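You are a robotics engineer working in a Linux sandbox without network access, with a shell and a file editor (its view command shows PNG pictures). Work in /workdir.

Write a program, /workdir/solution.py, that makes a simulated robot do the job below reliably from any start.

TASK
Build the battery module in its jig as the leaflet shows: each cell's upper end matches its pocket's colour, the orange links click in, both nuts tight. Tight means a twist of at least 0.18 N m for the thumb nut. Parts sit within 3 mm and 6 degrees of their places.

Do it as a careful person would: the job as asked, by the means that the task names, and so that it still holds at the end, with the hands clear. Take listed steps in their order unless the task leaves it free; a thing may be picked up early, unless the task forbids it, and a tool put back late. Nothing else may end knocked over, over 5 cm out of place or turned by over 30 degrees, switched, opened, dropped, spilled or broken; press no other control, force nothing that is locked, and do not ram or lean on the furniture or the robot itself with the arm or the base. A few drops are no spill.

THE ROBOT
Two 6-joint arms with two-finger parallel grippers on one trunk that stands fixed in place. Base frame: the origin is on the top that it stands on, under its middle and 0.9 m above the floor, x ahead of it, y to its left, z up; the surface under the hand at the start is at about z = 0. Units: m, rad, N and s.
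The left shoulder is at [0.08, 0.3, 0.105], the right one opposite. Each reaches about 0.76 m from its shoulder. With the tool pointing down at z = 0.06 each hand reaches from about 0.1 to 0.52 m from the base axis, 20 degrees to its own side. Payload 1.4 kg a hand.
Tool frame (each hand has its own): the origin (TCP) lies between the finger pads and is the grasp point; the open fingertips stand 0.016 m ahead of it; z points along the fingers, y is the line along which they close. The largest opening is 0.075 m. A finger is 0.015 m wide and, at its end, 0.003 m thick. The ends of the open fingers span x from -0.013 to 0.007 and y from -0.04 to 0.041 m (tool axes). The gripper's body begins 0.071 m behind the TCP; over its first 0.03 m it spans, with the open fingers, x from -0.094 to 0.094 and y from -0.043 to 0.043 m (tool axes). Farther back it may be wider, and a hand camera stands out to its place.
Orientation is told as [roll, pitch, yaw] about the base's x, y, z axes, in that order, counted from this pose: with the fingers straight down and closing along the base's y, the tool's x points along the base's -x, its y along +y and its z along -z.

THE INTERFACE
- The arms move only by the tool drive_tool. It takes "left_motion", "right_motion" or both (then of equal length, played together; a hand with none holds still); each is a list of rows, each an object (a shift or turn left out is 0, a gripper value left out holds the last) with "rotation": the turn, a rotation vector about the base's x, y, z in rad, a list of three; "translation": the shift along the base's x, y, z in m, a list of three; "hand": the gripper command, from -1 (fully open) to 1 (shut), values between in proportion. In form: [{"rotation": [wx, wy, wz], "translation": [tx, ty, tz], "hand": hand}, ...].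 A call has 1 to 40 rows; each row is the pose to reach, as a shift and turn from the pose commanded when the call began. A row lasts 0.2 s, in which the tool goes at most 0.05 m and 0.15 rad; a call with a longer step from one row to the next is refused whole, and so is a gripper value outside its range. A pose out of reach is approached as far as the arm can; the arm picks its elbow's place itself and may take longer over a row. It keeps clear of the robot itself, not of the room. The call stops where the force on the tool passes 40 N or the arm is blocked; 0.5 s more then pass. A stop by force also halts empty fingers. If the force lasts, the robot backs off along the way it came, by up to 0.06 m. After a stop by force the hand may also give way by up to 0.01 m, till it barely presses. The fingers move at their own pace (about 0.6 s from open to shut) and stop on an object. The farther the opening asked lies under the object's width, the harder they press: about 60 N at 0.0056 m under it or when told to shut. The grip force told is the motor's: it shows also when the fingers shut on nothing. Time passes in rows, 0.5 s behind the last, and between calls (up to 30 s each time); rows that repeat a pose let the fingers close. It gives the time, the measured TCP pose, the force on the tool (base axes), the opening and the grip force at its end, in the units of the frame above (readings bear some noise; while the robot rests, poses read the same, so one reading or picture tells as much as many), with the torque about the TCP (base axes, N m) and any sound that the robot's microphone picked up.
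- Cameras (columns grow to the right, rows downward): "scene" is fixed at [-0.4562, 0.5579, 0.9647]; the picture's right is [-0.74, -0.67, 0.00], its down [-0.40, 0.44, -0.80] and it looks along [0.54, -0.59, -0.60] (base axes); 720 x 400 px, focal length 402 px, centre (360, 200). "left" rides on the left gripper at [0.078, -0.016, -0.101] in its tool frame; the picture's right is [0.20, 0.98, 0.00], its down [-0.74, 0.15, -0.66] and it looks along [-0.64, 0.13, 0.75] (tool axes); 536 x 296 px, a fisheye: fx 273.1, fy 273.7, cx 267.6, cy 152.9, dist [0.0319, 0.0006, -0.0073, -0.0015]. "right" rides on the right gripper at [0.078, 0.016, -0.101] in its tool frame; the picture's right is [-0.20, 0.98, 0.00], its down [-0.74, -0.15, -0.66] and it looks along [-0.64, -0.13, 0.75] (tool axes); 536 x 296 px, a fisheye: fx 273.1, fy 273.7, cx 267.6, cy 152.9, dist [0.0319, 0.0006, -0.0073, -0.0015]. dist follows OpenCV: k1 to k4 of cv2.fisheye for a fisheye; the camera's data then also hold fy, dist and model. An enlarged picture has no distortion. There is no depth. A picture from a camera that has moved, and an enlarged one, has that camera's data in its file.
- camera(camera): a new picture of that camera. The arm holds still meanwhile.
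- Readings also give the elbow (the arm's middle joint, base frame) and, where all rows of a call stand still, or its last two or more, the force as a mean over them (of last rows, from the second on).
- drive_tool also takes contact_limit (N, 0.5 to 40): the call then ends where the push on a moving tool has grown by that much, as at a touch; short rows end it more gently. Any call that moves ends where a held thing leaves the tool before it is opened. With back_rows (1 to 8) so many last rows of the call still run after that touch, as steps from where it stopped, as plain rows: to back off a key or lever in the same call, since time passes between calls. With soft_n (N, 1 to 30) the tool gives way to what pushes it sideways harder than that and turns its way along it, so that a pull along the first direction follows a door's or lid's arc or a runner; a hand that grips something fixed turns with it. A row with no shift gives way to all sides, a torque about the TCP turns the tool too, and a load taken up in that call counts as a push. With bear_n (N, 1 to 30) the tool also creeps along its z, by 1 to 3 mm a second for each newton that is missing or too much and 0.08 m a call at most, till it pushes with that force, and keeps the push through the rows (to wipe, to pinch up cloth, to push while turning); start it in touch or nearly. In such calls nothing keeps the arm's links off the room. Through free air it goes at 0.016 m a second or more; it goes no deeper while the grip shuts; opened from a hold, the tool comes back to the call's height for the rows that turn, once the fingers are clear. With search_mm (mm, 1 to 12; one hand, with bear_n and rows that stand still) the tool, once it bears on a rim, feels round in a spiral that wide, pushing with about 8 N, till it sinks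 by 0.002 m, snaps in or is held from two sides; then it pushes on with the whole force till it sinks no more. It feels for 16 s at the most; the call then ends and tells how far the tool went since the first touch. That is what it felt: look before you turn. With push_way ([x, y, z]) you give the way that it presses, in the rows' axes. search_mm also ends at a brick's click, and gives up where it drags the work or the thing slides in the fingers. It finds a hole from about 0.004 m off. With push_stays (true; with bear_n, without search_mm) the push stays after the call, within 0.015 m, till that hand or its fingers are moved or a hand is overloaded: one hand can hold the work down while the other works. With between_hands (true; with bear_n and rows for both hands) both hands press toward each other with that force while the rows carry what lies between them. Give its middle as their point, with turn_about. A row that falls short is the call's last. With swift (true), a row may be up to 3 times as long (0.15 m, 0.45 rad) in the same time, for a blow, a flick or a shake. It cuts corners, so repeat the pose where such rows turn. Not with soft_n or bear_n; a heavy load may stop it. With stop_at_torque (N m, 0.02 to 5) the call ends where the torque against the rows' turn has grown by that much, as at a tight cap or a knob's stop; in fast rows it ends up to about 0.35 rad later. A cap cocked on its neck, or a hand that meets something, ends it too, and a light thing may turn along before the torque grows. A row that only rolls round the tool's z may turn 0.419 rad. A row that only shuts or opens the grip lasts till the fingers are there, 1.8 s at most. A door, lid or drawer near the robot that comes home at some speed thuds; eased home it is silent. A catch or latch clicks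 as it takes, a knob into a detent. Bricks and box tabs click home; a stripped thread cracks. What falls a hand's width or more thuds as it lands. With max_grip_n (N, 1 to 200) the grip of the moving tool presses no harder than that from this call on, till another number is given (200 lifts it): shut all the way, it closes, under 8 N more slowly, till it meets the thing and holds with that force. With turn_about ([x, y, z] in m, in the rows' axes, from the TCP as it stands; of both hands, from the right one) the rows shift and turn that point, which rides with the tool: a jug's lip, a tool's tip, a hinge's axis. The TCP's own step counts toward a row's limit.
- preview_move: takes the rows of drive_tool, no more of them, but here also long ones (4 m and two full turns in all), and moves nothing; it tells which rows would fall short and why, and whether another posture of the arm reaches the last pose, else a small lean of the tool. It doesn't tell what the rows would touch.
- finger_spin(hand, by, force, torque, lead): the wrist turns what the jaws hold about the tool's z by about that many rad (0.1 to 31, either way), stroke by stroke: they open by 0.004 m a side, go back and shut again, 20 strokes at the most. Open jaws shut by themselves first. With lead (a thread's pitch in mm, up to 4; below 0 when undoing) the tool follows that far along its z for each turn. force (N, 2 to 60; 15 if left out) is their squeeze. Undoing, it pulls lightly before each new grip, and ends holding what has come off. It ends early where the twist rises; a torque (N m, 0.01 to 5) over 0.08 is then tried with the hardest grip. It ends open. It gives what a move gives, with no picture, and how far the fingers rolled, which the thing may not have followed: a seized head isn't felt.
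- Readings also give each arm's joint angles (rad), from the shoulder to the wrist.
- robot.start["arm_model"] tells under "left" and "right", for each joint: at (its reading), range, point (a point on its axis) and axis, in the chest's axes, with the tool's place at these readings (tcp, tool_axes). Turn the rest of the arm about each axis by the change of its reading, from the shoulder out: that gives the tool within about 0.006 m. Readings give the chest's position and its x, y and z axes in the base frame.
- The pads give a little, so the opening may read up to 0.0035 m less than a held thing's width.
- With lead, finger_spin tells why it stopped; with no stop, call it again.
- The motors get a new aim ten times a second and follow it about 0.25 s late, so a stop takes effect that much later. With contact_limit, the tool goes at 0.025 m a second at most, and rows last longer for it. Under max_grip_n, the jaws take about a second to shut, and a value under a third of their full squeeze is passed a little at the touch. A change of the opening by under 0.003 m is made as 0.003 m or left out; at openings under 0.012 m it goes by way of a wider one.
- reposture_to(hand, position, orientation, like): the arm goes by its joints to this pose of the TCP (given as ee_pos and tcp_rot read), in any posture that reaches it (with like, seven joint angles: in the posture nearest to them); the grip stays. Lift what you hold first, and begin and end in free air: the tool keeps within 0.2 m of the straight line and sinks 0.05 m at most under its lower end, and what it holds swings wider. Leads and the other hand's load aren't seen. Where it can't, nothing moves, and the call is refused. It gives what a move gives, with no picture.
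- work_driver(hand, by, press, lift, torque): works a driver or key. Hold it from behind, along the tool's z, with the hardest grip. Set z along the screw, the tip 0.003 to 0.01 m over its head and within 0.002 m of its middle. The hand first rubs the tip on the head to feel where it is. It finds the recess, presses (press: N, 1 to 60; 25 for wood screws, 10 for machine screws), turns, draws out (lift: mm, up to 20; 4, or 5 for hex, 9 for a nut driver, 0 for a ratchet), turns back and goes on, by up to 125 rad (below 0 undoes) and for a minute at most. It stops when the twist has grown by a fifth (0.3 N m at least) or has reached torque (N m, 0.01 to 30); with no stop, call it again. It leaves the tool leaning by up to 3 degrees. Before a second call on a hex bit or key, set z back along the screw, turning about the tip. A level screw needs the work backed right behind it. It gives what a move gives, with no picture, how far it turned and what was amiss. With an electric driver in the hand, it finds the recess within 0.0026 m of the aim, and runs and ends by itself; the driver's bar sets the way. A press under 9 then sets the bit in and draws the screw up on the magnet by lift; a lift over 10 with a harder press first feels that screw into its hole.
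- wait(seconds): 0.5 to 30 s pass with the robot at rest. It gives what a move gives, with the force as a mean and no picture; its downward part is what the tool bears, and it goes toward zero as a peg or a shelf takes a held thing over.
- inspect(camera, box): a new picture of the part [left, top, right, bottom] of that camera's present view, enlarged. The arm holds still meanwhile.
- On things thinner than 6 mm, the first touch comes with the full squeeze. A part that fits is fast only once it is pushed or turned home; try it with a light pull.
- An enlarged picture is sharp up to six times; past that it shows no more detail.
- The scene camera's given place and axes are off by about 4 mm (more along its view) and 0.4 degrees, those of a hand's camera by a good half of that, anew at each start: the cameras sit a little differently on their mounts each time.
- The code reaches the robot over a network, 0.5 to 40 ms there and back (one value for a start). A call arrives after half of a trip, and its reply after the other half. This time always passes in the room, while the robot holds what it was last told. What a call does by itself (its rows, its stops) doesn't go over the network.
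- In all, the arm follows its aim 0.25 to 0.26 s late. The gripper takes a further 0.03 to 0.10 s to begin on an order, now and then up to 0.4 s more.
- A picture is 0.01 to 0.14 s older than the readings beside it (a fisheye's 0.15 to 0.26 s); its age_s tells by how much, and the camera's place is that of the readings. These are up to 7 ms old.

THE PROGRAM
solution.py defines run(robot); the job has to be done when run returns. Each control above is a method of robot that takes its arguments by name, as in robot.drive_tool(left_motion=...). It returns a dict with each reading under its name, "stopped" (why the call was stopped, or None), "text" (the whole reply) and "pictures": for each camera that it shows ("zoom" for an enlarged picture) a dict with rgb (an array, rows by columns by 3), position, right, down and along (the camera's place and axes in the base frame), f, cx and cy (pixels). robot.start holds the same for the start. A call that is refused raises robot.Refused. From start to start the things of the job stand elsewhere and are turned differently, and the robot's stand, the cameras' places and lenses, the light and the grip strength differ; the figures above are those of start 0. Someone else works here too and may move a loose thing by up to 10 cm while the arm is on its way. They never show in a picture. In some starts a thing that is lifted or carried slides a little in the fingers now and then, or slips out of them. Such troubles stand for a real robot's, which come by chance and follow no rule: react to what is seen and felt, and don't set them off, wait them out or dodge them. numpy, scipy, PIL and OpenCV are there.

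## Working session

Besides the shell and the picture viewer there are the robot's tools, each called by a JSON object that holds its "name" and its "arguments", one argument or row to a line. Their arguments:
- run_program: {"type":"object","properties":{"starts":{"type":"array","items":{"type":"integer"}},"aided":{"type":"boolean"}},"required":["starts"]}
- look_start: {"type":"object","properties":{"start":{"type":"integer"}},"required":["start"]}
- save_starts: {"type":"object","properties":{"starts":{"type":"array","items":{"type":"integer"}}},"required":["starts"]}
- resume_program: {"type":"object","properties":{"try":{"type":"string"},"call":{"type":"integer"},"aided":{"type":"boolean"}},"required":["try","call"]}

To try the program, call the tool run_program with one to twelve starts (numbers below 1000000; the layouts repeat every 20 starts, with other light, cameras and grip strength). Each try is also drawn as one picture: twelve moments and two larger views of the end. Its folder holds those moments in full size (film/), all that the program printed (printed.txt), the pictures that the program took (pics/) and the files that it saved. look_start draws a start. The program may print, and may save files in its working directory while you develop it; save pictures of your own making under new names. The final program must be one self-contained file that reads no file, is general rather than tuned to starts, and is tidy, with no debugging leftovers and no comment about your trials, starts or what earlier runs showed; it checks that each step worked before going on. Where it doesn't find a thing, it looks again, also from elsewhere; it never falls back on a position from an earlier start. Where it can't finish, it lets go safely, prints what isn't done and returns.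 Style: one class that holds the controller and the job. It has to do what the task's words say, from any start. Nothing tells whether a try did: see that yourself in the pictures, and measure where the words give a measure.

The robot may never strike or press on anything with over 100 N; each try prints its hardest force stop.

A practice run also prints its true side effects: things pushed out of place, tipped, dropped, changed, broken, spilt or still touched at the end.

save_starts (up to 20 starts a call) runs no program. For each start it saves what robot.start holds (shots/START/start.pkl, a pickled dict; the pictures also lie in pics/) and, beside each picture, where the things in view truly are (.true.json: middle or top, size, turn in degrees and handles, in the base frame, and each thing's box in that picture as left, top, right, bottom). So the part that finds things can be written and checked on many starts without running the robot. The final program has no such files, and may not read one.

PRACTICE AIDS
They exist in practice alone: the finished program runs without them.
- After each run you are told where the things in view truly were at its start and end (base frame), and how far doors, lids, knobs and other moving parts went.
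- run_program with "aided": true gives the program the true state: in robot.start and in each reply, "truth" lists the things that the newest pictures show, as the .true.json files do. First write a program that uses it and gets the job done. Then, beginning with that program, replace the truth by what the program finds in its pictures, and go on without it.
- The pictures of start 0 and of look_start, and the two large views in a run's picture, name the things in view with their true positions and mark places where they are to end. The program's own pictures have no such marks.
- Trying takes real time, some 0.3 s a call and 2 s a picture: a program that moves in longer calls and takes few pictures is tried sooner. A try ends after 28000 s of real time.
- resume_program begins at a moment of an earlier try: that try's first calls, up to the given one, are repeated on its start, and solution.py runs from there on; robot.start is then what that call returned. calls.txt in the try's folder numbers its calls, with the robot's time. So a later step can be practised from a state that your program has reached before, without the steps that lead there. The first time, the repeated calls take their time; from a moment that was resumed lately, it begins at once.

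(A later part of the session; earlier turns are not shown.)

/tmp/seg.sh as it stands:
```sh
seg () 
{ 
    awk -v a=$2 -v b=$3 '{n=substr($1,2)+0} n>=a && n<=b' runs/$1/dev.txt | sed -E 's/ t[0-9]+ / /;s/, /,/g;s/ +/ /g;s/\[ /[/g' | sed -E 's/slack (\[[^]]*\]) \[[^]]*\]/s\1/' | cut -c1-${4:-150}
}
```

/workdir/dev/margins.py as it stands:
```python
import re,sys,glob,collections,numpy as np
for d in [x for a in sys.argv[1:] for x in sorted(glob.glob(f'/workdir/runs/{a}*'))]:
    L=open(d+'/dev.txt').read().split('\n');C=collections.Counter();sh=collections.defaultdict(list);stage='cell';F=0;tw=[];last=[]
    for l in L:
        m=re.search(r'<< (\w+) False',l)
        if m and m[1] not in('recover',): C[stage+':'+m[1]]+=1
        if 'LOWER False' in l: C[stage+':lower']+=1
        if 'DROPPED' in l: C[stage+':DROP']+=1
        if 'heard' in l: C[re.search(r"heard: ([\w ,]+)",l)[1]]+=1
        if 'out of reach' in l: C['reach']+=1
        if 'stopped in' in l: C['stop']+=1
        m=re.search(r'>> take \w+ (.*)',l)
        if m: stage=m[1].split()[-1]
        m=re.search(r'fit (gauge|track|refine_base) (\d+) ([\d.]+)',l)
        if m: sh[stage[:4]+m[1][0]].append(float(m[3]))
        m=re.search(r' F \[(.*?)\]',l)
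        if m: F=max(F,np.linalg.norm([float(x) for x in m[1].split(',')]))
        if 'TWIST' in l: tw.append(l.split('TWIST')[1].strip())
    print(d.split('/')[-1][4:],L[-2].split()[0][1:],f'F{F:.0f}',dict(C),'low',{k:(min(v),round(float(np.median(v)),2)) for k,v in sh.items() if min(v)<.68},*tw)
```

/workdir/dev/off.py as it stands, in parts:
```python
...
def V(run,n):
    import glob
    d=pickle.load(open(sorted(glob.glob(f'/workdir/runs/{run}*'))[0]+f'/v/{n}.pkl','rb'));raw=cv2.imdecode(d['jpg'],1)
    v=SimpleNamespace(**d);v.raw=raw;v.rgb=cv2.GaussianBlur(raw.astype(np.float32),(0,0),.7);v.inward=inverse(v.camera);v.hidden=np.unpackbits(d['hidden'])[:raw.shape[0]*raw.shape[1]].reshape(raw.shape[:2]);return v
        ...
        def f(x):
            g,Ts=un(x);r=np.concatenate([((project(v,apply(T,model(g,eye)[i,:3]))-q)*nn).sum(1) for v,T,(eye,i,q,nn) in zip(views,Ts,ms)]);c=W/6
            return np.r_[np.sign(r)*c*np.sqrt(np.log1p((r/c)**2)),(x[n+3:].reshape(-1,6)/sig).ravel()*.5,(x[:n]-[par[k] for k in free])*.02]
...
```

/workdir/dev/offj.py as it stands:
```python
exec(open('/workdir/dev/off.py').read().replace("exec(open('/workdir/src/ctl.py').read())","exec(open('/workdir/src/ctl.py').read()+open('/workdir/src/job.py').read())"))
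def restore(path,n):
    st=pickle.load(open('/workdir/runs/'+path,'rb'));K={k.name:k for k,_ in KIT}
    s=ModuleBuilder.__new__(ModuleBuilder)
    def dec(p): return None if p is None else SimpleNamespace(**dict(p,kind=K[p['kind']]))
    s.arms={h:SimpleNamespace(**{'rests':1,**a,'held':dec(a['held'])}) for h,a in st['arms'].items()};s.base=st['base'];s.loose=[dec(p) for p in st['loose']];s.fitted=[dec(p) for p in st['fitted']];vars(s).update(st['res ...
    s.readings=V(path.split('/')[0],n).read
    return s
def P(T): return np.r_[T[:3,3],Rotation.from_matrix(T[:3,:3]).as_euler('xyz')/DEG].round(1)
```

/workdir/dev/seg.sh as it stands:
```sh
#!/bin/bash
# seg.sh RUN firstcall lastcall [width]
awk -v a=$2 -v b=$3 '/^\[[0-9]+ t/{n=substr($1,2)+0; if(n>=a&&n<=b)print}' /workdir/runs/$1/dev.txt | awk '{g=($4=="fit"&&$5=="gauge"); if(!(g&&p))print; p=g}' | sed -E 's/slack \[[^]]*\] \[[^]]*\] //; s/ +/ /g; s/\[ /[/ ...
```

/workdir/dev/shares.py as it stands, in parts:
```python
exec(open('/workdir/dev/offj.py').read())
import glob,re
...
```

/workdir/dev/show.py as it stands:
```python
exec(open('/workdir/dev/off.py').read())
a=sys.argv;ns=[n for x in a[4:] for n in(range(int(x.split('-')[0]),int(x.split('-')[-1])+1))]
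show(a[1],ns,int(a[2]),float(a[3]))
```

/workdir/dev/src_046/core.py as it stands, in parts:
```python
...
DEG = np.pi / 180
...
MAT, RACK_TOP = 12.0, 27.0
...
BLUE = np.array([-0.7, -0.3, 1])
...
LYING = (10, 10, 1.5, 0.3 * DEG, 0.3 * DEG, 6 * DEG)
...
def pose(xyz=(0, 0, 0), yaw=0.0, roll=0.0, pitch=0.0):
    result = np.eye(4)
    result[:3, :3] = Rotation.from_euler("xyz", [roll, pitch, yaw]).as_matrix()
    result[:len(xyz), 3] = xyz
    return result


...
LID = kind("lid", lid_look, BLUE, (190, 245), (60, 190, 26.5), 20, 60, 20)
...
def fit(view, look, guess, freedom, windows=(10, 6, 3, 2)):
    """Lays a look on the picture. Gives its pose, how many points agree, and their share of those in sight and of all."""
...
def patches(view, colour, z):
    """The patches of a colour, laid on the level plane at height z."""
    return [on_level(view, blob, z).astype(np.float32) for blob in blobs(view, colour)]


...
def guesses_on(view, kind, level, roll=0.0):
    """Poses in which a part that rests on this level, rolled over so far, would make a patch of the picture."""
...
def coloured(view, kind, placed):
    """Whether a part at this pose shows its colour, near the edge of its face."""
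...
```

{"name": "run_program", "arguments": {
  "starts": [213,214,215,216,217,218,219,220,348,428,509,610],
  "aided": true
}}

```text
start 213: the program ran to its end; ended at 1535 s after 1026 calls; force stops 0; side effects: none; picture: runs/047_start213/film.png
truly, at the start (base frame, m): module cell middle [0.284, 0.401, 0.045], turned -90.0 degrees; module cell middle [0.284, 0.329, 0.045], turned -90.0 degrees; module cell middle [0.284, 0.365, 0.045], turned -90.0 degrees; module cell middle [0.284, 0.293, 0.045], turned -90.0 degrees; module cell middle [0.284, 0.257, 0.045], turned -90.0 degrees; module cell middle [0.328, 0.401, 0.045], turned -90.0 degrees; module cell middle [0.328, 0.329, 0.045], turned -90.0 degrees; module cell middle [0.328, 0.365, 0.045], turned -90.0 degrees; module cell middle [0.328, 0.293, 0.045], turned -90.0 degrees; module cell middle [0.328, 0.257, 0.045], turned -90.0 degrees; upper cell holder middle [0.356, 0.127, 0.018], turned -90.0 degrees; protection board middle [0.386, 0.329, 0.023], turned -90.0 degrees; module lid middle [0.382, -0.214, 0.026], turned -90.0 degrees; cell link middle [0.286, -0.132, 0.019], turned -90.0 degrees; cell link middle [0.286, -0.17, 0.019], turned -90.0 degrees; cell link middle [0.286, -0.208, 0.019], turned -90.0 degrees
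truly, at the end (base frame, m): module cell middle [0.273, 0.155, 0.05], turned -91.0 degrees; module cell middle [0.273, 0.072, 0.05], turned -120.0 degrees; module cell middle [0.273, 0.1, 0.05], turned -44.0 degrees; module cell middle [0.24, 0.156, 0.05], turned -92.0 degrees; module cell middle [0.24, 0.072, 0.05], turned -31.0 degrees; module cell middle [0.273, 0.184, 0.05], turned -90.0 degrees; module cell middle [0.24, 0.184, 0.05], turned -91.0 degrees; module cell middle [0.273, 0.128, 0.05], turned -89.0 degrees; module cell middle [0.24, 0.128, 0.05], turned -89.0 degrees; module cell middle [0.24, 0.1, 0.05], turned -75.0 degrees; upper cell holder middle [0.256, 0.128, 0.08], turned -90.0 degrees; protection board middle [0.255, 0.127, 0.097], turned -90.0 degrees; module lid middle [0.256, 0.128, 0.099], turned -91.0 degrees; thumb nut middle [0.256, 0.045, 0.119], turned -87.0 degrees; wheel hub bearing middle [0.32, -0.47, 0.041], slid to 0.0 (shut 0.0, open 0.007); wheel hub middle [0.32, -0.47, 0.019], turned 0.0 degrees
truly, parts that move: wheel hub bearing slides from 0 (shut) to 7 (open) mm: 0 at the start, 0 to 0 on the way, 0 at the end
The module is built and both nuts are tight.
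cpu 37 pics 212

start 214: the program ran to its end; ended at 979 s after 743 calls; force stops 0; side effects: none; picture: runs/047_start214/film.png
truly, at the start (base frame, m): module cell middle [0.284, 0.401, 0.045], turned -90.0 degrees; module cell middle [0.284, 0.329, 0.045], turned -90.0 degrees; module cell middle [0.284, 0.365, 0.045], turned -90.0 degrees; module cell middle [0.284, 0.293, 0.045], turned -90.0 degrees; module cell middle [0.284, 0.257, 0.045], turned -90.0 degrees; module cell middle [0.328, 0.401, 0.045], turned -90.0 degrees; module cell middle [0.328, 0.329, 0.045], turned -90.0 degrees; module cell middle [0.328, 0.365, 0.045], turned -90.0 degrees; module cell middle [0.328, 0.293, 0.045], turned -90.0 degrees; module cell middle [0.328, 0.257, 0.045], turned -90.0 degrees; upper cell holder middle [0.356, 0.127, 0.018], turned -90.0 degrees; protection board middle [0.386, 0.329, 0.023], turned -90.0 degrees; module lid middle [0.382, -0.214, 0.026], turned -90.0 degrees; cell link middle [0.286, -0.132, 0.019], turned -90.0 degrees; cell link middle [0.286, -0.17, 0.019], turned -90.0 degrees; cell link middle [0.286, -0.208, 0.019], turned -90.0 degrees
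truly, at the end (base frame, m): module cell middle [0.272, 0.155, 0.05], turned -81.0 degrees; module cell middle [0.273, 0.071, 0.05], turned -120.0 degrees; module cell middle [0.272, 0.099, 0.05], turned -45.0 degrees; module cell middle [0.24, 0.155, 0.05], turned -90.0 degrees; module cell middle [0.239, 0.071, 0.05], turned -91.0 degrees; module cell middle [0.273, 0.183, 0.05], turned -90.0 degrees; module cell middle [0.239, 0.183, 0.05], turned -90.0 degrees; module cell middle [0.273, 0.127, 0.05], turned -91.0 degrees; module cell middle [0.239, 0.127, 0.05], turned -90.0 degrees; module cell middle [0.24, 0.099, 0.05], turned -165.0 degrees; upper cell holder middle [0.256, 0.127, 0.08], turned -90.0 degrees; protection board middle [0.256, 0.127, 0.097], turned -90.0 degrees; module lid middle [0.333, -0.037, 0.026], turned -150.0 degrees; cell link middle [0.256, 0.071, 0.089], turned -89.0 degrees; cell link middle [0.256, 0.099, 0.089], turned -91.0 degrees; cell link middle [0.256, 0.127, 0.089], turned -90.0 degrees
Stopped, since no lid could be taken. Not done: lid, nuts.
cpu 34 pics 187

start 215: the program ran to its end; ended at 1585 s after 1056 calls; force stops 0; side effects: none; picture: runs/047_start215/film.png
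truly, at the start (base frame, m): module cell middle [0.284, 0.401, 0.045], turned -90.0 degrees; module cell middle [0.284, 0.329, 0.045], turned -90.0 degrees; module cell middle [0.284, 0.365, 0.045], turned -90.0 degrees; module cell middle [0.284, 0.293, 0.045], turned -90.0 degrees; module cell middle [0.284, 0.257, 0.045], turned -90.0 degrees; module cell middle [0.328, 0.401, 0.045], turned -90.0 degrees; module cell middle [0.328, 0.329, 0.045], turned -90.0 degrees; module cell middle [0.328, 0.365, 0.045], turned -90.0 degrees; module cell middle [0.328, 0.293, 0.045], turned -90.0 degrees; module cell middle [0.328, 0.257, 0.045], turned -90.0 degrees; upper cell holder middle [0.356, 0.127, 0.018], turned -90.0 degrees; protection board middle [0.386, 0.329, 0.023], turned -90.0 degrees; module lid middle [0.382, -0.214, 0.026], turned -90.0 degrees; cell link middle [0.286, -0.132, 0.019], turned -90.0 degrees; cell link middle [0.286, -0.17, 0.019], turned -90.0 degrees; cell link middle [0.286, -0.208, 0.019], turned -90.0 degrees
truly, at the end (base frame, m): module cell middle [0.272, 0.156, 0.05], turned -104.0 degrees; module cell middle [0.273, 0.072, 0.05], turned -120.0 degrees; module cell middle [0.272, 0.1, 0.05], turned -46.0 degrees; module cell middle [0.239, 0.155, 0.05], turned -90.0 degrees; module cell middle [0.24, 0.071, 0.05], turned -81.0 degrees; module cell middle [0.272, 0.184, 0.05], turned -94.0 degrees; module cell middle [0.24, 0.183, 0.05], turned -90.0 degrees; module cell middle [0.273, 0.128, 0.05], turned -99.0 degrees; module cell middle [0.239, 0.127, 0.05], turned -86.0 degrees; module cell middle [0.24, 0.1, 0.05], turned -70.0 degrees; upper cell holder middle [0.256, 0.128, 0.08], turned -90.0 degrees; protection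 board middle [0.255, 0.128, 0.097], turned -90.0 degrees; module lid middle [0.256, 0.128, 0.099], turned -90.0 degrees; thumb nut middle [0.256, 0.045, 0.119], turned -173.0 degrees; wheel hub bearing middle [0.32, -0.47, 0.041], slid to 0.0 (shut 0.0, open 0.007); wheel hub middle [0.32, -0.47, 0.019], turned 0.0 degrees
truly, parts that move: wheel hub bearing slides from 0 (shut) to 7 (open) mm: 0 at the start, 0 to 0 on the way, 0 at the end
The module is built and both nuts are tight.
cpu 39 pics 219

start 216: the program ran to its end; ended at 1610 s after 1057 calls; force stops 0; side effects: none; picture: runs/047_start216/film.png
truly, at the start (base frame, m): module cell middle [0.284, 0.401, 0.045], turned -90.0 degrees; module cell middle [0.284, 0.329, 0.045], turned -90.0 degrees; module cell middle [0.284, 0.365, 0.045], turned -90.0 degrees; module cell middle [0.284, 0.293, 0.045], turned -90.0 degrees; module cell middle [0.284, 0.257, 0.045], turned -90.0 degrees; module cell middle [0.328, 0.401, 0.045], turned -90.0 degrees; module cell middle [0.328, 0.329, 0.045], turned -90.0 degrees; module cell middle [0.328, 0.365, 0.045], turned -90.0 degrees; module cell middle [0.328, 0.293, 0.045], turned -90.0 degrees; module cell middle [0.328, 0.257, 0.045], turned -90.0 degrees; upper cell holder middle [0.356, 0.127, 0.018], turned -90.0 degrees; protection board middle [0.386, 0.329, 0.023], turned -90.0 degrees; module lid middle [0.382, -0.214, 0.026], turned -90.0 degrees; cell link middle [0.286, -0.132, 0.019], turned -90.0 degrees; cell link middle [0.286, -0.17, 0.019], turned -90.0 degrees; cell link middle [0.286, -0.208, 0.019], turned -90.0 degrees
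truly, at the end (base frame, m): module cell middle [0.273, 0.154, 0.05], turned -90.0 degrees; module cell middle [0.273, 0.07, 0.05], turned -120.0 degrees; module cell middle [0.273, 0.099, 0.05], turned -45.0 degrees; module cell middle [0.24, 0.155, 0.05], turned -90.0 degrees; module cell middle [0.239, 0.071, 0.05], turned -25.0 degrees; module cell middle [0.273, 0.182, 0.05], turned -89.0 degrees; module cell middle [0.24, 0.183, 0.05], turned -90.0 degrees; module cell middle [0.272, 0.127, 0.05], turned -90.0 degrees; module cell middle [0.24, 0.127, 0.05], turned -90.0 degrees; module cell middle [0.239, 0.099, 0.05], turned -74.0 degrees; upper cell holder middle [0.257, 0.127, 0.08], turned -90.0 degrees; protection board middle [0.256, 0.128, 0.097], turned -90.0 degrees; module lid middle [0.256, 0.127, 0.099], turned -90.0 degrees; thumb nut middle [0.256, 0.045, 0.119], turned -91.0 degrees; thumb nut middle [0.256, 0.209, 0.119], turned -82.0 degrees; wheel hub bearing middle [0.32, -0.47, 0.041], slid to 0.0 (shut 0.0, open 0.007)
truly, parts that move: wheel hub bearing slides from 0 (shut) to 7 (open) mm: 0 at the start, 0 to 0 on the way, 0 at the end
The module is built and both nuts are tight.
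cpu 45 pics 224

start 217: the program ran to its end; ended at 1530 s after 1018 calls; force stops 0; side effects: none; picture: runs/047_start217/film.png
truly, at the start (base frame, m): module cell middle [0.284, 0.401, 0.045], turned -90.0 degrees; module cell middle [0.284, 0.329, 0.045], turned -90.0 degrees; module cell middle [0.284, 0.365, 0.045], turned -90.0 degrees; module cell middle [0.284, 0.293, 0.045], turned -90.0 degrees; module cell middle [0.284, 0.257, 0.045], turned -90.0 degrees; module cell middle [0.328, 0.401, 0.045], turned -90.0 degrees; module cell middle [0.328, 0.329, 0.045], turned -90.0 degrees; module cell middle [0.328, 0.365, 0.045], turned -90.0 degrees; module cell middle [0.328, 0.293, 0.045], turned -90.0 degrees; module cell middle [0.328, 0.257, 0.045], turned -90.0 degrees; upper cell holder middle [0.356, 0.127, 0.018], turned -90.0 degrees; protection board middle [0.386, 0.329, 0.023], turned -90.0 degrees; module lid middle [0.382, -0.214, 0.026], turned -90.0 degrees; cell link middle [0.286, -0.132, 0.019], turned -90.0 degrees; cell link middle [0.286, -0.17, 0.019], turned -90.0 degrees; cell link middle [0.286, -0.208, 0.019], turned -90.0 degrees
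truly, at the end (base frame, m): module cell middle [0.273, 0.155, 0.05], turned -90.0 degrees; module cell middle [0.273, 0.071, 0.05], turned -120.0 degrees; module cell middle [0.273, 0.099, 0.05], turned -45.0 degrees; module cell middle [0.24, 0.155, 0.05], turned -90.0 degrees; module cell middle [0.239, 0.071, 0.05], turned -88.0 degrees; module cell middle [0.273, 0.183, 0.05], turned -91.0 degrees; module cell middle [0.24, 0.183, 0.05], turned -89.0 degrees; module cell middle [0.273, 0.127, 0.05], turned -90.0 degrees; module cell middle [0.24, 0.127, 0.05], turned -89.0 degrees; module cell middle [0.239, 0.099, 0.05], turned 1.0 degrees; upper cell holder middle [0.256, 0.126, 0.08], turned -90.0 degrees; protection board middle [0.255, 0.126, 0.097], turned -90.0 degrees; module lid middle [0.256, 0.127, 0.099], turned -90.0 degrees; thumb nut middle [0.256, 0.045, 0.119], turned -87.0 degrees; wheel hub bearing middle [0.32, -0.47, 0.041], slid to 0.0 (shut 0.0, open 0.007); wheel hub middle [0.32, -0.47, 0.019], turned 0.0 degrees
truly, parts that move: wheel hub bearing slides from 0 (shut) to 7 (open) mm: 0 at the start, 0 to 0 on the way, 0 at the end
The module is built and both nuts are tight.
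cpu 39 pics 211

start 218: the program ran to its end; ended at 1627 s after 1078 calls; force stops 0; side effects: none; picture: runs/047_start218/film.png
truly, at the start (base frame, m): module cell middle [0.284, 0.401, 0.045], turned -90.0 degrees; module cell middle [0.284, 0.329, 0.045], turned -90.0 degrees; module cell middle [0.284, 0.365, 0.045], turned -90.0 degrees; module cell middle [0.284, 0.293, 0.045], turned -90.0 degrees; module cell middle [0.284, 0.257, 0.045], turned -90.0 degrees; module cell middle [0.328, 0.401, 0.045], turned -90.0 degrees; module cell middle [0.328, 0.329, 0.045], turned -90.0 degrees; module cell middle [0.328, 0.365, 0.045], turned -90.0 degrees; module cell middle [0.328, 0.293, 0.045], turned -90.0 degrees; module cell middle [0.328, 0.257, 0.045], turned -90.0 degrees; upper cell holder middle [0.356, 0.127, 0.018], turned -90.0 degrees; protection board middle [0.386, 0.329, 0.023], turned -90.0 degrees; module lid middle [0.382, -0.214, 0.026], turned -90.0 degrees; cell link middle [0.286, -0.132, 0.019], turned -90.0 degrees; cell link middle [0.286, -0.17, 0.019], turned -90.0 degrees; cell link middle [0.286, -0.208, 0.019], turned -90.0 degrees
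truly, at the end (base frame, m): module cell middle [0.273, 0.156, 0.05], turned -90.0 degrees; module cell middle [0.272, 0.072, 0.05], turned -119.0 degrees; module cell middle [0.272, 0.1, 0.05], turned -42.0 degrees; module cell middle [0.24, 0.155, 0.05], turned -90.0 degrees; module cell middle [0.239, 0.072, 0.05], turned -110.0 degrees; module cell middle [0.273, 0.184, 0.05], turned -90.0 degrees; module cell middle [0.24, 0.184, 0.05], turned -90.0 degrees; module cell middle [0.273, 0.128, 0.05], turned -90.0 degrees; module cell middle [0.24, 0.128, 0.05], turned -87.0 degrees; module cell middle [0.239, 0.1, 0.05], turned -75.0 degrees; upper cell holder middle [0.255, 0.128, 0.08], turned -90.0 degrees; protection board middle [0.255, 0.127, 0.097], turned -90.0 degrees; module lid middle [0.255, 0.128, 0.099], turned -90.0 degrees; thumb nut middle [0.256, 0.045, 0.119], turned -100.0 degrees; wheel hub bearing middle [0.32, -0.47, 0.041], slid to 0.0 (shut 0.0, open 0.007); wheel hub middle [0.32, -0.47, 0.019], turned 0.0 degrees
truly, parts that move: wheel hub bearing slides from 0 (shut) to 7 (open) mm: 0 at the start, 0 to 0 on the way, 0 at the end
The module is built and both nuts are tight.
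cpu 52 pics 237

start 219: the program ran to its end; ended at 1668 s after 1141 calls; force stops 0; side effects: none; picture: runs/047_start219/film.png
truly, at the start (base frame, m): module cell middle [0.284, 0.401, 0.045], turned -90.0 degrees; module cell middle [0.284, 0.329, 0.045], turned -90.0 degrees; module cell middle [0.284, 0.365, 0.045], turned -90.0 degrees; module cell middle [0.284, 0.293, 0.045], turned -90.0 degrees; module cell middle [0.284, 0.257, 0.045], turned -90.0 degrees; module cell middle [0.328, 0.401, 0.045], turned -90.0 degrees; module cell middle [0.328, 0.329, 0.045], turned -90.0 degrees; module cell middle [0.328, 0.365, 0.045], turned -90.0 degrees; module cell middle [0.328, 0.293, 0.045], turned -90.0 degrees; module cell middle [0.328, 0.257, 0.045], turned -90.0 degrees; upper cell holder middle [0.356, 0.127, 0.018], turned -90.0 degrees; protection board middle [0.386, 0.329, 0.023], turned -90.0 degrees; module lid middle [0.382, -0.214, 0.026], turned -90.0 degrees; cell link middle [0.286, -0.132, 0.019], turned -90.0 degrees; cell link middle [0.286, -0.17, 0.019], turned -90.0 degrees; cell link middle [0.286, -0.208, 0.019], turned -90.0 degrees
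truly, at the end (base frame, m): module cell middle [0.273, 0.155, 0.05], turned -90.0 degrees; module cell middle [0.273, 0.071, 0.05], turned -120.0 degrees; module cell middle [0.273, 0.099, 0.05], turned -45.0 degrees; module cell middle [0.239, 0.155, 0.05], turned -91.0 degrees; module cell middle [0.239, 0.071, 0.05], turned -89.0 degrees; module cell middle [0.272, 0.183, 0.05], turned -90.0 degrees; module cell middle [0.24, 0.183, 0.05], turned -90.0 degrees; module cell middle [0.273, 0.127, 0.05], turned -90.0 degrees; module cell middle [0.24, 0.127, 0.05], turned -90.0 degrees; module cell middle [0.24, 0.099, 0.05], turned -1.0 degrees; upper cell holder middle [0.256, 0.127, 0.08], turned -90.0 degrees; protection board middle [0.256, 0.127, 0.097], turned -90.0 degrees; module lid middle [0.256, 0.126, 0.099], turned -90.0 degrees; thumb nut middle [0.256, 0.045, 0.119], turned -174.0 degrees; wheel hub bearing middle [0.32, -0.47, 0.041], slid to 0.0 (shut 0.0, open 0.007); wheel hub middle [0.32, -0.47, 0.019], turned 0.0 degrees
truly, parts that move: wheel hub bearing slides from 0 (shut) to 7 (open) mm: 0 at the start, 0 to 0 on the way, 0 at the end
The module is built and both nuts are tight.
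cpu 41 pics 233

start 220: the program ran to its end; ended at 1545 s after 1021 calls; force stops 0; side effects: none; picture: runs/047_start220/film.png
truly, at the start (base frame, m): module cell middle [0.284, 0.401, 0.045], turned -90.0 degrees; module cell middle [0.284, 0.329, 0.045], turned -90.0 degrees; module cell middle [0.284, 0.365, 0.045], turned -90.0 degrees; module cell middle [0.284, 0.293, 0.045], turned -90.0 degrees; module cell middle [0.284, 0.257, 0.045], turned -90.0 degrees; module cell middle [0.328, 0.401, 0.045], turned -90.0 degrees; module cell middle [0.328, 0.329, 0.045], turned -90.0 degrees; module cell middle [0.328, 0.365, 0.045], turned -90.0 degrees; module cell middle [0.328, 0.293, 0.045], turned -90.0 degrees; module cell middle [0.328, 0.257, 0.045], turned -90.0 degrees; upper cell holder middle [0.356, 0.127, 0.018], turned -90.0 degrees; protection board middle [0.386, 0.329, 0.023], turned -90.0 degrees; module lid middle [0.382, -0.214, 0.026], turned -90.0 degrees; cell link middle [0.286, -0.132, 0.019], turned -90.0 degrees; cell link middle [0.286, -0.17, 0.019], turned -90.0 degrees; cell link middle [0.286, -0.208, 0.019], turned -90.0 degrees
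truly, at the end (base frame, m): module cell middle [0.273, 0.155, 0.05], turned -91.0 degrees; module cell middle [0.273, 0.071, 0.05], turned -120.0 degrees; module cell middle [0.272, 0.099, 0.05], turned -45.0 degrees; module cell middle [0.24, 0.155, 0.05], turned -89.0 degrees; module cell middle [0.24, 0.071, 0.05], turned -88.0 degrees; module cell middle [0.272, 0.183, 0.05], turned -92.0 degrees; module cell middle [0.24, 0.183, 0.05], turned -89.0 degrees; module cell middle [0.272, 0.127, 0.05], turned -92.0 degrees; module cell middle [0.24, 0.127, 0.05], turned -90.0 degrees; module cell middle [0.24, 0.099, 0.05], turned 0.0 degrees; upper cell holder middle [0.256, 0.127, 0.08], turned -90.0 degrees; protection board middle [0.256, 0.127, 0.097], turned -90.0 degrees; module lid middle [0.256, 0.127, 0.099], turned -91.0 degrees; thumb nut middle [0.256, 0.045, 0.119], turned -176.0 degrees; wheel hub bearing middle [0.32, -0.47, 0.041], slid to 0.0 (shut 0.0, open 0.007); wheel hub middle [0.32, -0.47, 0.019], turned 0.0 degrees
truly, parts that move: wheel hub bearing slides from 0 (shut) to 7 (open) mm: 0 at the start, 0 to 0 on the way, 0 at the end
The module is built and both nuts are tight.
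cpu 44 pics 215

start 348: the program ran to its end; ended at 1536 s after 1026 calls; force stops 0; side effects: none; picture: runs/047_start348/film.png
truly, at the start (base frame, m): module cell middle [0.284, 0.401, 0.045], turned -90.0 degrees; module cell middle [0.284, 0.329, 0.045], turned -90.0 degrees; module cell middle [0.284, 0.365, 0.045], turned -90.0 degrees; module cell middle [0.284, 0.293, 0.045], turned -90.0 degrees; module cell middle [0.284, 0.257, 0.045], turned -90.0 degrees; module cell middle [0.328, 0.401, 0.045], turned -90.0 degrees; module cell middle [0.328, 0.329, 0.045], turned -90.0 degrees; module cell middle [0.328, 0.365, 0.045], turned -90.0 degrees; module cell middle [0.328, 0.293, 0.045], turned -90.0 degrees; module cell middle [0.328, 0.257, 0.045], turned -90.0 degrees; upper cell holder middle [0.356, 0.127, 0.018], turned -90.0 degrees; protection board middle [0.386, 0.329, 0.023], turned -90.0 degrees; module lid middle [0.382, -0.214, 0.026], turned -90.0 degrees; cell link middle [0.286, -0.132, 0.019], turned -90.0 degrees; cell link middle [0.286, -0.17, 0.019], turned -90.0 degrees; cell link middle [0.286, -0.208, 0.019], turned -90.0 degrees
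truly, at the end (base frame, m): module cell middle [0.273, 0.155, 0.05], turned -90.0 degrees; module cell middle [0.272, 0.071, 0.05], turned -120.0 degrees; module cell middle [0.272, 0.099, 0.05], turned -45.0 degrees; module cell middle [0.24, 0.155, 0.05], turned -88.0 degrees; module cell middle [0.239, 0.071, 0.05], turned -91.0 degrees; module cell middle [0.273, 0.183, 0.05], turned -90.0 degrees; module cell middle [0.24, 0.183, 0.05], turned -88.0 degrees; module cell middle [0.273, 0.127, 0.05], turned -90.0 degrees; module cell middle [0.24, 0.127, 0.05], turned -90.0 degrees; module cell middle [0.239, 0.099, 0.05], turned 0.0 degrees; upper cell holder middle [0.257, 0.128, 0.08], turned -90.0 degrees; protection board middle [0.257, 0.127, 0.097], turned -90.0 degrees; module lid middle [0.256, 0.127, 0.099], turned -90.0 degrees; thumb nut middle [0.256, 0.045, 0.119], turned -177.0 degrees; wheel hub bearing middle [0.32, -0.47, 0.041], slid to 0.0 (shut 0.0, open 0.007); wheel hub middle [0.32, -0.47, 0.019], turned 0.0 degrees
truly, parts that move: wheel hub bearing slides from 0 (shut) to 7 (open) mm: 0 at the start, 0 to 0 on the way, 0 at the end
The module is built and both nuts are tight.
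cpu 47 pics 220

start 428: the program ran to its end; ended at 1608 s after 1091 calls; force stops 0; side effects: none; picture: runs/047_start428/film.png
truly, at the start (base frame, m): module cell middle [0.284, 0.401, 0.045], turned -90.0 degrees; module cell middle [0.284, 0.329, 0.045], turned -90.0 degrees; module cell middle [0.284, 0.365, 0.045], turned -90.0 degrees; module cell middle [0.284, 0.293, 0.045], turned -90.0 degrees; module cell middle [0.284, 0.257, 0.045], turned -90.0 degrees; module cell middle [0.328, 0.401, 0.045], turned -90.0 degrees; module cell middle [0.328, 0.329, 0.045], turned -90.0 degrees; module cell middle [0.328, 0.365, 0.045], turned -90.0 degrees; module cell middle [0.328, 0.293, 0.045], turned -90.0 degrees; module cell middle [0.328, 0.257, 0.045], turned -90.0 degrees; upper cell holder middle [0.356, 0.127, 0.018], turned -90.0 degrees; protection board middle [0.386, 0.329, 0.023], turned -90.0 degrees; module lid middle [0.382, -0.214, 0.026], turned -90.0 degrees; cell link middle [0.286, -0.132, 0.019], turned -90.0 degrees; cell link middle [0.286, -0.17, 0.019], turned -90.0 degrees; cell link middle [0.286, -0.208, 0.019], turned -90.0 degrees
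truly, at the end (base frame, m): module cell middle [0.273, 0.155, 0.05], turned -90.0 degrees; module cell middle [0.273, 0.071, 0.05], turned -119.0 degrees; module cell middle [0.272, 0.1, 0.05], turned -45.0 degrees; module cell middle [0.24, 0.155, 0.05], turned -89.0 degrees; module cell middle [0.239, 0.072, 0.05], turned -85.0 degrees; module cell middle [0.273, 0.183, 0.05], turned -90.0 degrees; module cell middle [0.24, 0.183, 0.05], turned -90.0 degrees; module cell middle [0.273, 0.127, 0.05], turned -90.0 degrees; module cell middle [0.239, 0.127, 0.05], turned -90.0 degrees; module cell middle [0.239, 0.1, 0.05], turned -67.0 degrees; upper cell holder middle [0.256, 0.127, 0.08], turned -90.0 degrees; protection board middle [0.256, 0.127, 0.097], turned -90.0 degrees; module lid middle [0.256, 0.127, 0.099], turned -91.0 degrees; thumb nut middle [0.256, 0.045, 0.119], turned -74.0 degrees; wheel hub bearing middle [0.32, -0.47, 0.041], slid to 0.0 (shut 0.0, open 0.007); wheel hub middle [0.32, -0.47, 0.019], turned 0.0 degrees
truly, parts that move: wheel hub bearing slides from 0 (shut) to 7 (open) mm: 0 at the start, 0 to 0 on the way, 0 at the end
The module is built and both nuts are tight.
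cpu 43 pics 224

start 509: the program ran to its end; ended at 1595 s after 1046 calls; force stops 0; side effects: none; picture: runs/047_start509/film.png
truly, at the start (base frame, m): module cell middle [0.284, 0.401, 0.045], turned -90.0 degrees; module cell middle [0.284, 0.329, 0.045], turned -90.0 degrees; module cell middle [0.284, 0.365, 0.045], turned -90.0 degrees; module cell middle [0.284, 0.293, 0.045], turned -90.0 degrees; module cell middle [0.284, 0.257, 0.045], turned -90.0 degrees; module cell middle [0.328, 0.401, 0.045], turned -90.0 degrees; module cell middle [0.328, 0.329, 0.045], turned -90.0 degrees; module cell middle [0.328, 0.365, 0.045], turned -90.0 degrees; module cell middle [0.328, 0.293, 0.045], turned -90.0 degrees; module cell middle [0.328, 0.257, 0.045], turned -90.0 degrees; upper cell holder middle [0.356, 0.127, 0.018], turned -90.0 degrees; protection board middle [0.386, 0.329, 0.023], turned -90.0 degrees; module lid middle [0.382, -0.214, 0.026], turned -90.0 degrees; cell link middle [0.286, -0.132, 0.019], turned -90.0 degrees; cell link middle [0.286, -0.17, 0.019], turned -90.0 degrees; cell link middle [0.286, -0.208, 0.019], turned -90.0 degrees
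truly, at the end (base frame, m): module cell middle [0.273, 0.155, 0.05], turned -91.0 degrees; module cell middle [0.273, 0.071, 0.05], turned -120.0 degrees; module cell middle [0.273, 0.099, 0.05], turned -47.0 degrees; module cell middle [0.24, 0.155, 0.05], turned -89.0 degrees; module cell middle [0.239, 0.071, 0.05], turned -32.0 degrees; module cell middle [0.273, 0.183, 0.05], turned -91.0 degrees; module cell middle [0.24, 0.183, 0.05], turned -93.0 degrees; module cell middle [0.273, 0.127, 0.05], turned -91.0 degrees; module cell middle [0.24, 0.127, 0.05], turned -89.0 degrees; module cell middle [0.24, 0.1, 0.05], turned -1.0 degrees; upper cell holder middle [0.256, 0.128, 0.08], turned -91.0 degrees; protection board middle [0.256, 0.127, 0.097], turned -91.0 degrees; module lid middle [0.256, 0.128, 0.099], turned -91.0 degrees; thumb nut middle [0.256, 0.045, 0.119], turned -83.0 degrees; wheel hub bearing middle [0.32, -0.47, 0.041], slid to 0.0 (shut 0.0, open 0.007); wheel hub middle [0.32, -0.47, 0.019], turned 0.0 degrees
truly, parts that move: wheel hub bearing slides from 0 (shut) to 7 (open) mm: 0 at the start, 0 to 0 on the way, 0 at the end
The module is built and both nuts are tight.
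cpu 37 pics 213

start 610: the program ran to its end; ended at 1547 s after 1011 calls; force stops 0; side effects: none; picture: runs/047_start610/film.png
truly, at the start (base frame, m): module cell middle [0.284, 0.401, 0.045], turned -90.0 degrees; module cell middle [0.284, 0.329, 0.045], turned -90.0 degrees; module cell middle [0.284, 0.365, 0.045], turned -90.0 degrees; module cell middle [0.284, 0.293, 0.045], turned -90.0 degrees; module cell middle [0.284, 0.257, 0.045], turned -90.0 degrees; module cell middle [0.328, 0.401, 0.045], turned -90.0 degrees; module cell middle [0.328, 0.329, 0.045], turned -90.0 degrees; module cell middle [0.328, 0.365, 0.045], turned -90.0 degrees; module cell middle [0.328, 0.293, 0.045], turned -90.0 degrees; module cell middle [0.328, 0.257, 0.045], turned -90.0 degrees; upper cell holder middle [0.356, 0.127, 0.018], turned -90.0 degrees; protection board middle [0.386, 0.329, 0.023], turned -90.0 degrees; module lid middle [0.382, -0.214, 0.026], turned -90.0 degrees; cell link middle [0.286, -0.132, 0.019], turned -90.0 degrees; cell link middle [0.286, -0.17, 0.019], turned -90.0 degrees; cell link middle [0.286, -0.208, 0.019], turned -90.0 degrees
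truly, at the end (base frame, m): module cell middle [0.273, 0.155, 0.05], turned -90.0 degrees; module cell middle [0.273, 0.071, 0.05], turned -120.0 degrees; module cell middle [0.271, 0.1, 0.05], turned -44.0 degrees; module cell middle [0.24, 0.156, 0.05], turned -89.0 degrees; module cell middle [0.239, 0.072, 0.05], turned -84.0 degrees; module cell middle [0.273, 0.183, 0.05], turned -90.0 degrees; module cell middle [0.24, 0.184, 0.05], turned -90.0 degrees; module cell middle [0.273, 0.128, 0.05], turned -90.0 degrees; module cell middle [0.24, 0.128, 0.05], turned -90.0 degrees; module cell middle [0.239, 0.1, 0.05], turned -1.0 degrees; upper cell holder middle [0.256, 0.128, 0.08], turned -90.0 degrees; protection board middle [0.256, 0.127, 0.097], turned -90.0 degrees; module lid middle [0.256, 0.127, 0.099], turned -90.0 degrees; thumb nut middle [0.256, 0.045, 0.119], turned 166.0 degrees; wheel hub bearing middle [0.32, -0.47, 0.041], slid to 0.0 (shut 0.0, open 0.007); wheel hub middle [0.32, -0.47, 0.019], turned 0.0 degrees
truly, parts that move: wheel hub bearing slides from 0 (shut) to 7 (open) mm: 0 at the start, 0 to 0 on the way, 0 at the end
The module is built and both nuts are tight.
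cpu 48 pics 217
```

```bash
cd /workdir; python3 dev/margins.py 047_ | cut -c1-420; . /tmp/seg.sh; seg 047_start214 660 745 190 | grep -v "in_pocket" | head -120
```

```text
start213 1026 F26 {'snap': 5} low {'cellr': (0.55, 0.91)} 0.29 0.31 0.32
start214 743 F25 {'snap': 5, 'lid:take': 1} low {'cellr': (0.56, 0.95), 'lidt': (0.31, 0.89)}
start215 1056 F24 {'cell:DROP': 1, 'snap': 5} low {'cellr': (0.55, 0.94)} 0.32 0.29 0.30
start216 1057 F24 {'snap': 5, 'link:take': 1, 'lid:DROP': 1} low {'cellg': (0.5, 0.91), 'cellr': (0.64, 0.94), 'linkt': (0.0, 0.95)} 0.29 0.34 0.36
start217 1018 F22 {'snap': 5} low {} 0.30 0.32 0.36
start218 1078 F25 {'snap': 5, 'lid:DROP': 1, 'nut:DROP': 1, 'nut:take': 2} low {'cellr': (0.55, 0.93), 'nutt': (0.49, 0.97)} 0.33 0.31 0.38
start219 1141 F28 {'holder:DROP': 1, 'snap': 5, 'nut:DROP': 1} low {'cellr': (0.56, 0.95)} 0.34 0.36 0.35
start220 1021 F25 {'snap': 5, 'link:take': 1} low {'cellr': (0.63, 0.97), 'linkt': (0.0, 0.96)} 0.32 0.45 0.31
start348 1026 F19 {'cell:DROP': 2, 'snap': 5} low {'cellr': (0.64, 0.95)} 0.30 0.30 0.31
start428 1091 F25 {'cell:DROP': 1, 'cell:lower': 2, 'snap': 5} low {'cellr': (0.64, 0.98)} 0.34 0.34 0.40
start509 1046 F29 {'snap': 5} low {'cellr': (0.59, 0.94)} 0.34 0.30 0.33
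start610 1011 F23 {'holder:DROP': 1, 'snap': 5, 'link:take': 1} low {'cellr': (0.59, 0.93), 'linkt': (0.0, 0.96)} 0.40 0.28 0.36
[660 p152] r 5 [378.6 -210.7 55.6] [1. 0.5 90.4] s[2.2 1. 3. ] F [0.0,0.6,-1.6] w 59.2 29.8 
[660 p152] << take True
[660 p152] >> set_down right 
[661 p152] r 3 [377.6 -211.1 66.5] [1.7 0.8 90.5] s[0.9 0.3 2.2] F [-0.4,-0.7,-0.9] w 59.2 29.8 
[662 p152] r 11 [330.1 -30.8 162.3] [1.8 -7.9 29.9] s[-0.9 0.3 0.3] F [-2.3,-1.9,-1.4] w 59.2 29.3 
[663 p153] fit gauge 130 0.9 d [0.4 0.6 0.6] [0.7 0.5 0.2]
[663 p153] noticed 
[664 p153] r 6 [330.4 -30.9 46.8] [-0.8 -0.8 29.8] s[-1.7 0.2 -0.6] F [0.2,0.7,-0.3] w 59.2 30.0 
[665 p153] r 6 [330.1 -31.1 31. ] [-0.8 -0.8 29.9] s[-1.3 0.3 -3.7] F [1.2,0.3,1.3] w 59.2 29.7 
[666 p154] fit gauge 139 0.96 d [0. -0.1 -0. ] [-0.3 0. -0. ]
[667 p154] r 2 [329. -31.1 29.8] [-1. -0.5 29.8] s[-0.2 0.4 -2.6] F [0.2,-1.3,0.6] w 74.2 0.1 
[668 p154] r 5 [328.8 -32.2 55.2] [-1.2 0.1 29.8] s[0.2 1.1 4.5] F [0.9,0.3,-1.4] w 74.2 0.2 
[668 p154] << set_down 
[668 p154] << shift 
[668 p154] >> study_module
[669 p154] r 4 [329.3 -33.1 106.9] [-1.2 0. 29.8] s[-0.4 0.8 -0. ] F [-2.2,-1.1,-1.2] w 74.2 0.0 
[670 p154] r 17 [249.4 -379.9 166.6] [-1.4 -0.9 22.7] s[0.6 -0.1 1.2] F [0.0,-0.2,0.2] w 74.2 0.0 
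[671 p154] l 13 [255.2 129.4 149. ] [0. -0.1 -89.9] s[1.8 -0.4 0.6] F [-0.6,0.8,-1.1] w 75.0 0.2 
[672 p154] l 3 [255.5 129.6 149. ] [0. -0.1 -89.9] s[1.5 -0.6 0.6] F [-1.3,1.7,-0.5] w 75.0 0.1 
[673 p154] l 2 [258. 128. 149.9] [0. -0.2 -90.3] s[0.3 0.4 0.3] F [-0.6,0.4,-0.5] w 75.0 0.1 
[674 p154] l 2 [257.4 128.8 150.3] [-0.1 0. -90.3] s[-0.2 0.6 -0.4] F [-1.1,0.8,-1.3] w 75.0 0.0 
[675 p155] fit refine_base 89 1.0 d [-0.3 0.2 1.1] [0. 0. -0.2]
[675 p155] << study_module 
[675 p155] >> take left lid
[676 p155] l 11 [331.6 -29.8 144.5] [2.7 0.5 -150.1] s[-0.3 -0.4 -0.7] F [-1.1,2.7,-0.5] w 75.0 0.0 
[677 p156] noticed 
[678 p157] fit track 52 0.31 d [-3.1 4.1 3.8] [-0.1 0.1 -0.2]
[678 p157] << take False
[678 p157] >> survey 
[679 p157] l 21 [249.4 379.7 167.5] [0. 0.3 -22.8] s[0.6 0.3 0.6] F [-0.4,-1.1,-0.9] w 75.0 0.0 
[680 p157] r 17 [339.3 -41.2 168.2] [-3.4 -8.7 63.3] s[0.5 1. -0.7] F [-5.5,-6.5,-5.6] w 74.2 0.1 
[681 p158] noticed 
[682 p158] r 12 [261.5 -39.6 166.5] [3. -2.6 0.2] s[-1.5 -0.4 1.2] F [1.1,1.9,1.7] w 74.2 0.0 
[683 p159] noticed thu(222,-133,0) thu(222,-181,0)
[684 p159] r 16 [339.7 -128.3 166.7] [-2.9 -1.7 90.3] s[0.3 -1.7 1.1] F [1.9,1.6,1.0] w 74.2 0.0 
[685 p160] noticed thu(224,-135,-0) thu(224,-183,-0)
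[686 p160] r 16 [215.8 -149.7 167.9] [1. -1.3 0.1] s[-0.8 -0.2 0. ] F [1.5,1.3,1.6] w 74.2 0.1 
[687 p161] noticed thu(222,-183,-0) thu(222,-135,0)
[688 p161] r 16 [140.2 -20.8 168.6] [-0.9 -2.8 89.8] s[-0.2 0.7 -0.7] F [-0.5,-1.6,-0.9] w 74.2 0.0 
[689 p162] noticed thu(226,-134,0)
[690 p162] r 16 [279.3 -199.3 168.3] [0.4 -1.4 0.4] s[0.7 -0.7 -0.4] F [0.5,0.5,-0.8] w 74.2 0.0 
[691 p163] noticed thu(221,-182,-0) thu(221,-135,0)
[692 p163] r 16 [170.8 -140.1 168.4] [-1.3 -2. 89.8] s[-0.8 0.1 -0.6] F [0.8,0.3,1.3] w 74.2 0.1 
[693 p164] noticed 
[694 p164] r 10 [329.3 -260.7 168.3] [-1.1 -1.6 45.2] s[0.7 0.6 -0.5] F [-2.1,-0.8,-1.4] w 74.2 0.0 
[695 p165] noticed thu(222,-137,-0) thu(222,-184,-1)
[696 p165] r 9 [369.3 -230.9 168.8] [-2.6 -0.7 89.6] s[0.7 0.9 -1. ] F [-2.4,-1.7,-1.3] w 74.2 0.0 
[697 p166] noticed thu(224,-137,-0) thu(224,-184,-1)
[698 p166] r 6 [281.5 -249.7 167.8] [-1.5 -0.5 90.2] s[-1.5 -0.3 0.1] F [1.0,0.3,0.8] w 74.2 0.0 
[699 p167] noticed thu(223,-185,-0)
[700 p167] r 16 [270.1 -330.1 168.1] [-0.3 -1.6 0.2] s[-0.1 0.1 -0.2] F [-0.4,0.0,0.4] w 74.2 0.0 
[701 p168] noticed thu(220,-184,-0)
[702 p168] r 16 [211.1 -289.5 167.6] [-9.2 -1.3 89.8] s[-0.6 -0.3 -0.4] F [0.0,0.3,0.3] w 74.2 0.0 
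[703 p169] noticed thu(222,-188,-0)
[704 p169] r 9 [359.6 -330.2 168.3] [-1.4 0.2 90. ] s[0.4 0.2 -0.5] F [-1.0,0.5,-0.9] w 74.2 0.0 
[705 p170] noticed 
[706 p170] r 12 [250.9 -380.6 168. ] [-1.5 -1.2 23. ] s[-0.9 0.6 -0.1] F [1.0,0.1,1.0] w 74.2 0.0 
[707 p170] l 17 [339.7 40.2 167.2] [2.3 -7.3 -63. ] s[0.2 -0.1 0.4] F [-1.5,2.1,-2.0] w 75.0 0.0 
[708 p171] noticed 
[709 p171] l 12 [262.1 40.7 166.5] [-1.1 -1. -0.3] s[-2.2 -0.7 1.4] F [1.4,-0.6,0.9] w 75.0 0.1 
[710 p172] noticed 
[711 p172] l 16 [340.1 127.6 166.6] [0.8 -0.7 -89.9] s[-0.1 2.4 1.4] F [-0.3,-0.4,1.2] w 75.0 0.1 
[712 p173] noticed 
[713 p173] l 13 [251.1 379.8 168.8] [0.2 0.1 -22.7] s[-1.1 0.2 -0.8] F [0.8,0.3,0.9] w 75.0 0.1 
[714 p173] r 7 [211.1 -429.4 168.1] [-3.5 0. 53.7] s[-1. -0.6 -0.4] F [0.4,-0.7,0.8] w 74.2 0.1 
[715 p174] noticed 
[716 p174] r 6 [297.9 -440.1 167.6] [-1.3 -0.1 45.1] s[2.1 0. 0.3] F [-1.0,0.2,-0.3] w 74.2 0.1 
[717 p175] noticed 
[718 p175] r 6 [250.9 -381.4 168.2] [-1.5 -1.3 22.4] s[-0.9 1.4 -0.3] F [0.8,-0.4,1.0] w 74.2 0.0 
[719 p175] l 18 [140.8 19.8 168. ] [0.1 -0.4 -89.7] s[-0.8 0.3 -0. ] F [-0.1,0.9,-1.2] w 75.0 0.1 
[720 p176] noticed 
[721 p176] l 7 [170.2 139.4 168.7] [0.1 0.1 -90. ] s[-0.2 0.6 -0.7] F [-0.1,-1.4,1.0] w 75.0 0.1 
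[722 p177] noticed 
[723 p177] l 16 [215.2 149.5 167.5] [0.1 0.3 -0.4] s[-0.2 0.5 0.5] F [-0.1,-0.4,0.5] w 75.0 0.1 
[724 p178] noticed 
[725 p178] l 6 [280.2 201.1 168. ] [0.1 -0.3 0. ] s[-0.2 -1.1 0. ] F [-0.5,-0.5,0.0] w 75.0 0.1 
[726 p179] noticed 
[727 p179] l 16 [369.6 229.4 168.5] [0.1 0.1 -90.2] s[0.4 0.6 -0.5] F [-1.3,-0.6,-0.5] w 75.0 0.0 
[728 p180] noticed 
[729 p180] l 6 [281.5 249.8 168.1] [0. 0. -90.2] s[-1.6 0.2 -0.1] F [1.0,0.1,1.5] w 75.0 0.1 
[730 p181] noticed 
[731 p181] l 9 [329.5 259.8 168.2] [-0. 0. -45.4] s[0.6 0.2 -0.2] F [-2.3,-0.9,-1.4] w 75.0 0.0 
[732 p182] noticed 
[733 p182] l 9 [210.6 290.5 167.5] [5.6 -1.2 -89.8] s[-0.4 -0.6 -0.1] F [0.6,0.4,0.7] w 75.0 0.0 
[734 p183] noticed 
[735 p183] l 9 [360.5 330.2 167.7] [0.3 0. -90. ] s[-0.5 -0.2 0.3] F [-1.5,-0.7,-1.3] w 75.0 0.1 
[736 p184] noticed 
[737 p184] l 16 [271.5 329.4 168.2] [-0.1 0.2 -0.3] s[-1.5 0.6 -0.2] F [1.9,0.3,1.4] w 75.0 0.0 
[738 p185] noticed 
[739 p185] l 9 [299. 440.2 167.2] [-0.2 0. -44.7] s[0.9 -0.2 0.8] F [-1.5,-1.7,-1.3] w 75.0 0.0 
[740 p186] noticed 
[741 p186] l 6 [211. 429.7 167.7] [0.7 0. -54. ] s[-1. 0.3 0.2] F [1.7,0.1,1.1] w 75.0 0.0 
[742 p187] noticed 
[742 p187] << survey 
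[742 p187] Traceback (most recent call last):
[743 p187] l 7 [248.7 379.9 167.1] [-0. 0. -22.5] s[1.3 0.1 0.9] F [-1.6,0.6,-2.0] w 75.0 0.1 
```

```bash
cd /workdir; python3 dev/show.py 047_start214 3 0.8 155 156 157 158 170 171; sed -n '/^def lid_look/,/^def /p' src/core.py; cat > /tmp/q7.py <<'EOF'
exec(open('/workdir/dev/offj.py').read())
for n in (155,156,157,158,170,171):
    v=V('047_start214',n);T=pose([331,-33,MAT],-60*DEG);f=fit(v,LID.look,T,LYING,(14,9,5,3,2))
    G=guesses_on(v,LID,MAT)
    print(n,'direct',f.count,round(f.share,2),round(f.whole,2),P(f.pose),coloured(v,LID,f.pose),'guesses',[(P(g)[[0,1,5]].tolist(),round(fit(v,LID.look,g,LYING,(14,9,5,3,2)).share,2)) for g in G])
    print('   patches',[np.round(cv2.minAreaRect(p)[1]).tolist() for p in patches(v,BLUE,MAT+20) if cv2.contourArea(p)>3000])
EOF
python3 /tmp/q7.py
```

```text
def lid_look(eye):
    return np.vstack([outline(oblong_edge(30, 95, 26.5, BLUE), oblong_edge(30, 95, 0, BLUE), eye),
                      oblong_edge(17.2, 42, 26.5, BRIGHT, (8, 14))] + [round_edge(xy, 26.5, 3.4, -BRIGHT) for xy in STUDS])


def nut_look(eye):
155 direct 168 1.0 1.0 [334.5 -37.3  15.8  -0.1  -0.  -60.4] True guesses [([320.8, -46.0, 119.4], 0.52)]
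   patches [[29.0, 182.0], [174.0, 63.0], [30.0, 184.0], [224.0, 201.0], [224.0, 202.0], [225.0, 204.0], [191.0, 246.0]]
156 direct 168 1.0 1.0 [334.5 -37.2  15.8  -0.1  -0.  -60.4] True guesses [([320.6, -46.1, 119.4], 0.52)]
   patches [[29.0, 182.0], [173.0, 62.0], [30.0, 184.0], [224.0, 201.0], [224.0, 202.0], [225.0, 204.0], [191.0, 246.0]]
157 direct 158 0.99 0.94 [332.  -33.2  10.8  -0.    0.1 -60.3] True guesses [([450.5, -53.5, 0.8], 0.29)]
   patches [[64.0, 214.0], [249.0, 215.0], [249.0, 216.0], [148.0, 28.0], [250.0, 217.0], [149.0, 28.0], [273.0, 420.0], [152.0, 29.0], [274.0, 428.0]]
158 direct 162 1.0 0.96 [332.3 -34.3   9.8  -0.1  -0.1 -60.2] True guesses [([297.8, -20.9, 139.0], 0.08)]
   patches [[101.0, 193.0], [271.0, 194.0], [272.0, 194.0], [272.0, 194.0], [301.0, 469.0], [62.0, 117.0], [303.0, 472.0]]
170 direct 164 1.0 0.98 [334.3 -35.7  13.9  -0.    0.  -60.5] True guesses []
   patches [[58.0, 247.0], [194.0, 303.0], [200.0, 303.0], [201.0, 303.0], [202.0, 305.0], [78.0, 96.0], [218.0, 308.0]]
171 direct 152 1.0 0.9 [333.7 -37.   14.1   0.1  -0.1 -60.3] True guesses []
   patches [[61.0, 90.0], [282.0, 107.0], [282.0, 110.0], [283.0, 111.0], [284.0, 112.0], [285.0, 175.0]]
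```

View /tmp/m.png

```text
The path /tmp/m.png does not exist. Please provide a valid path.
```

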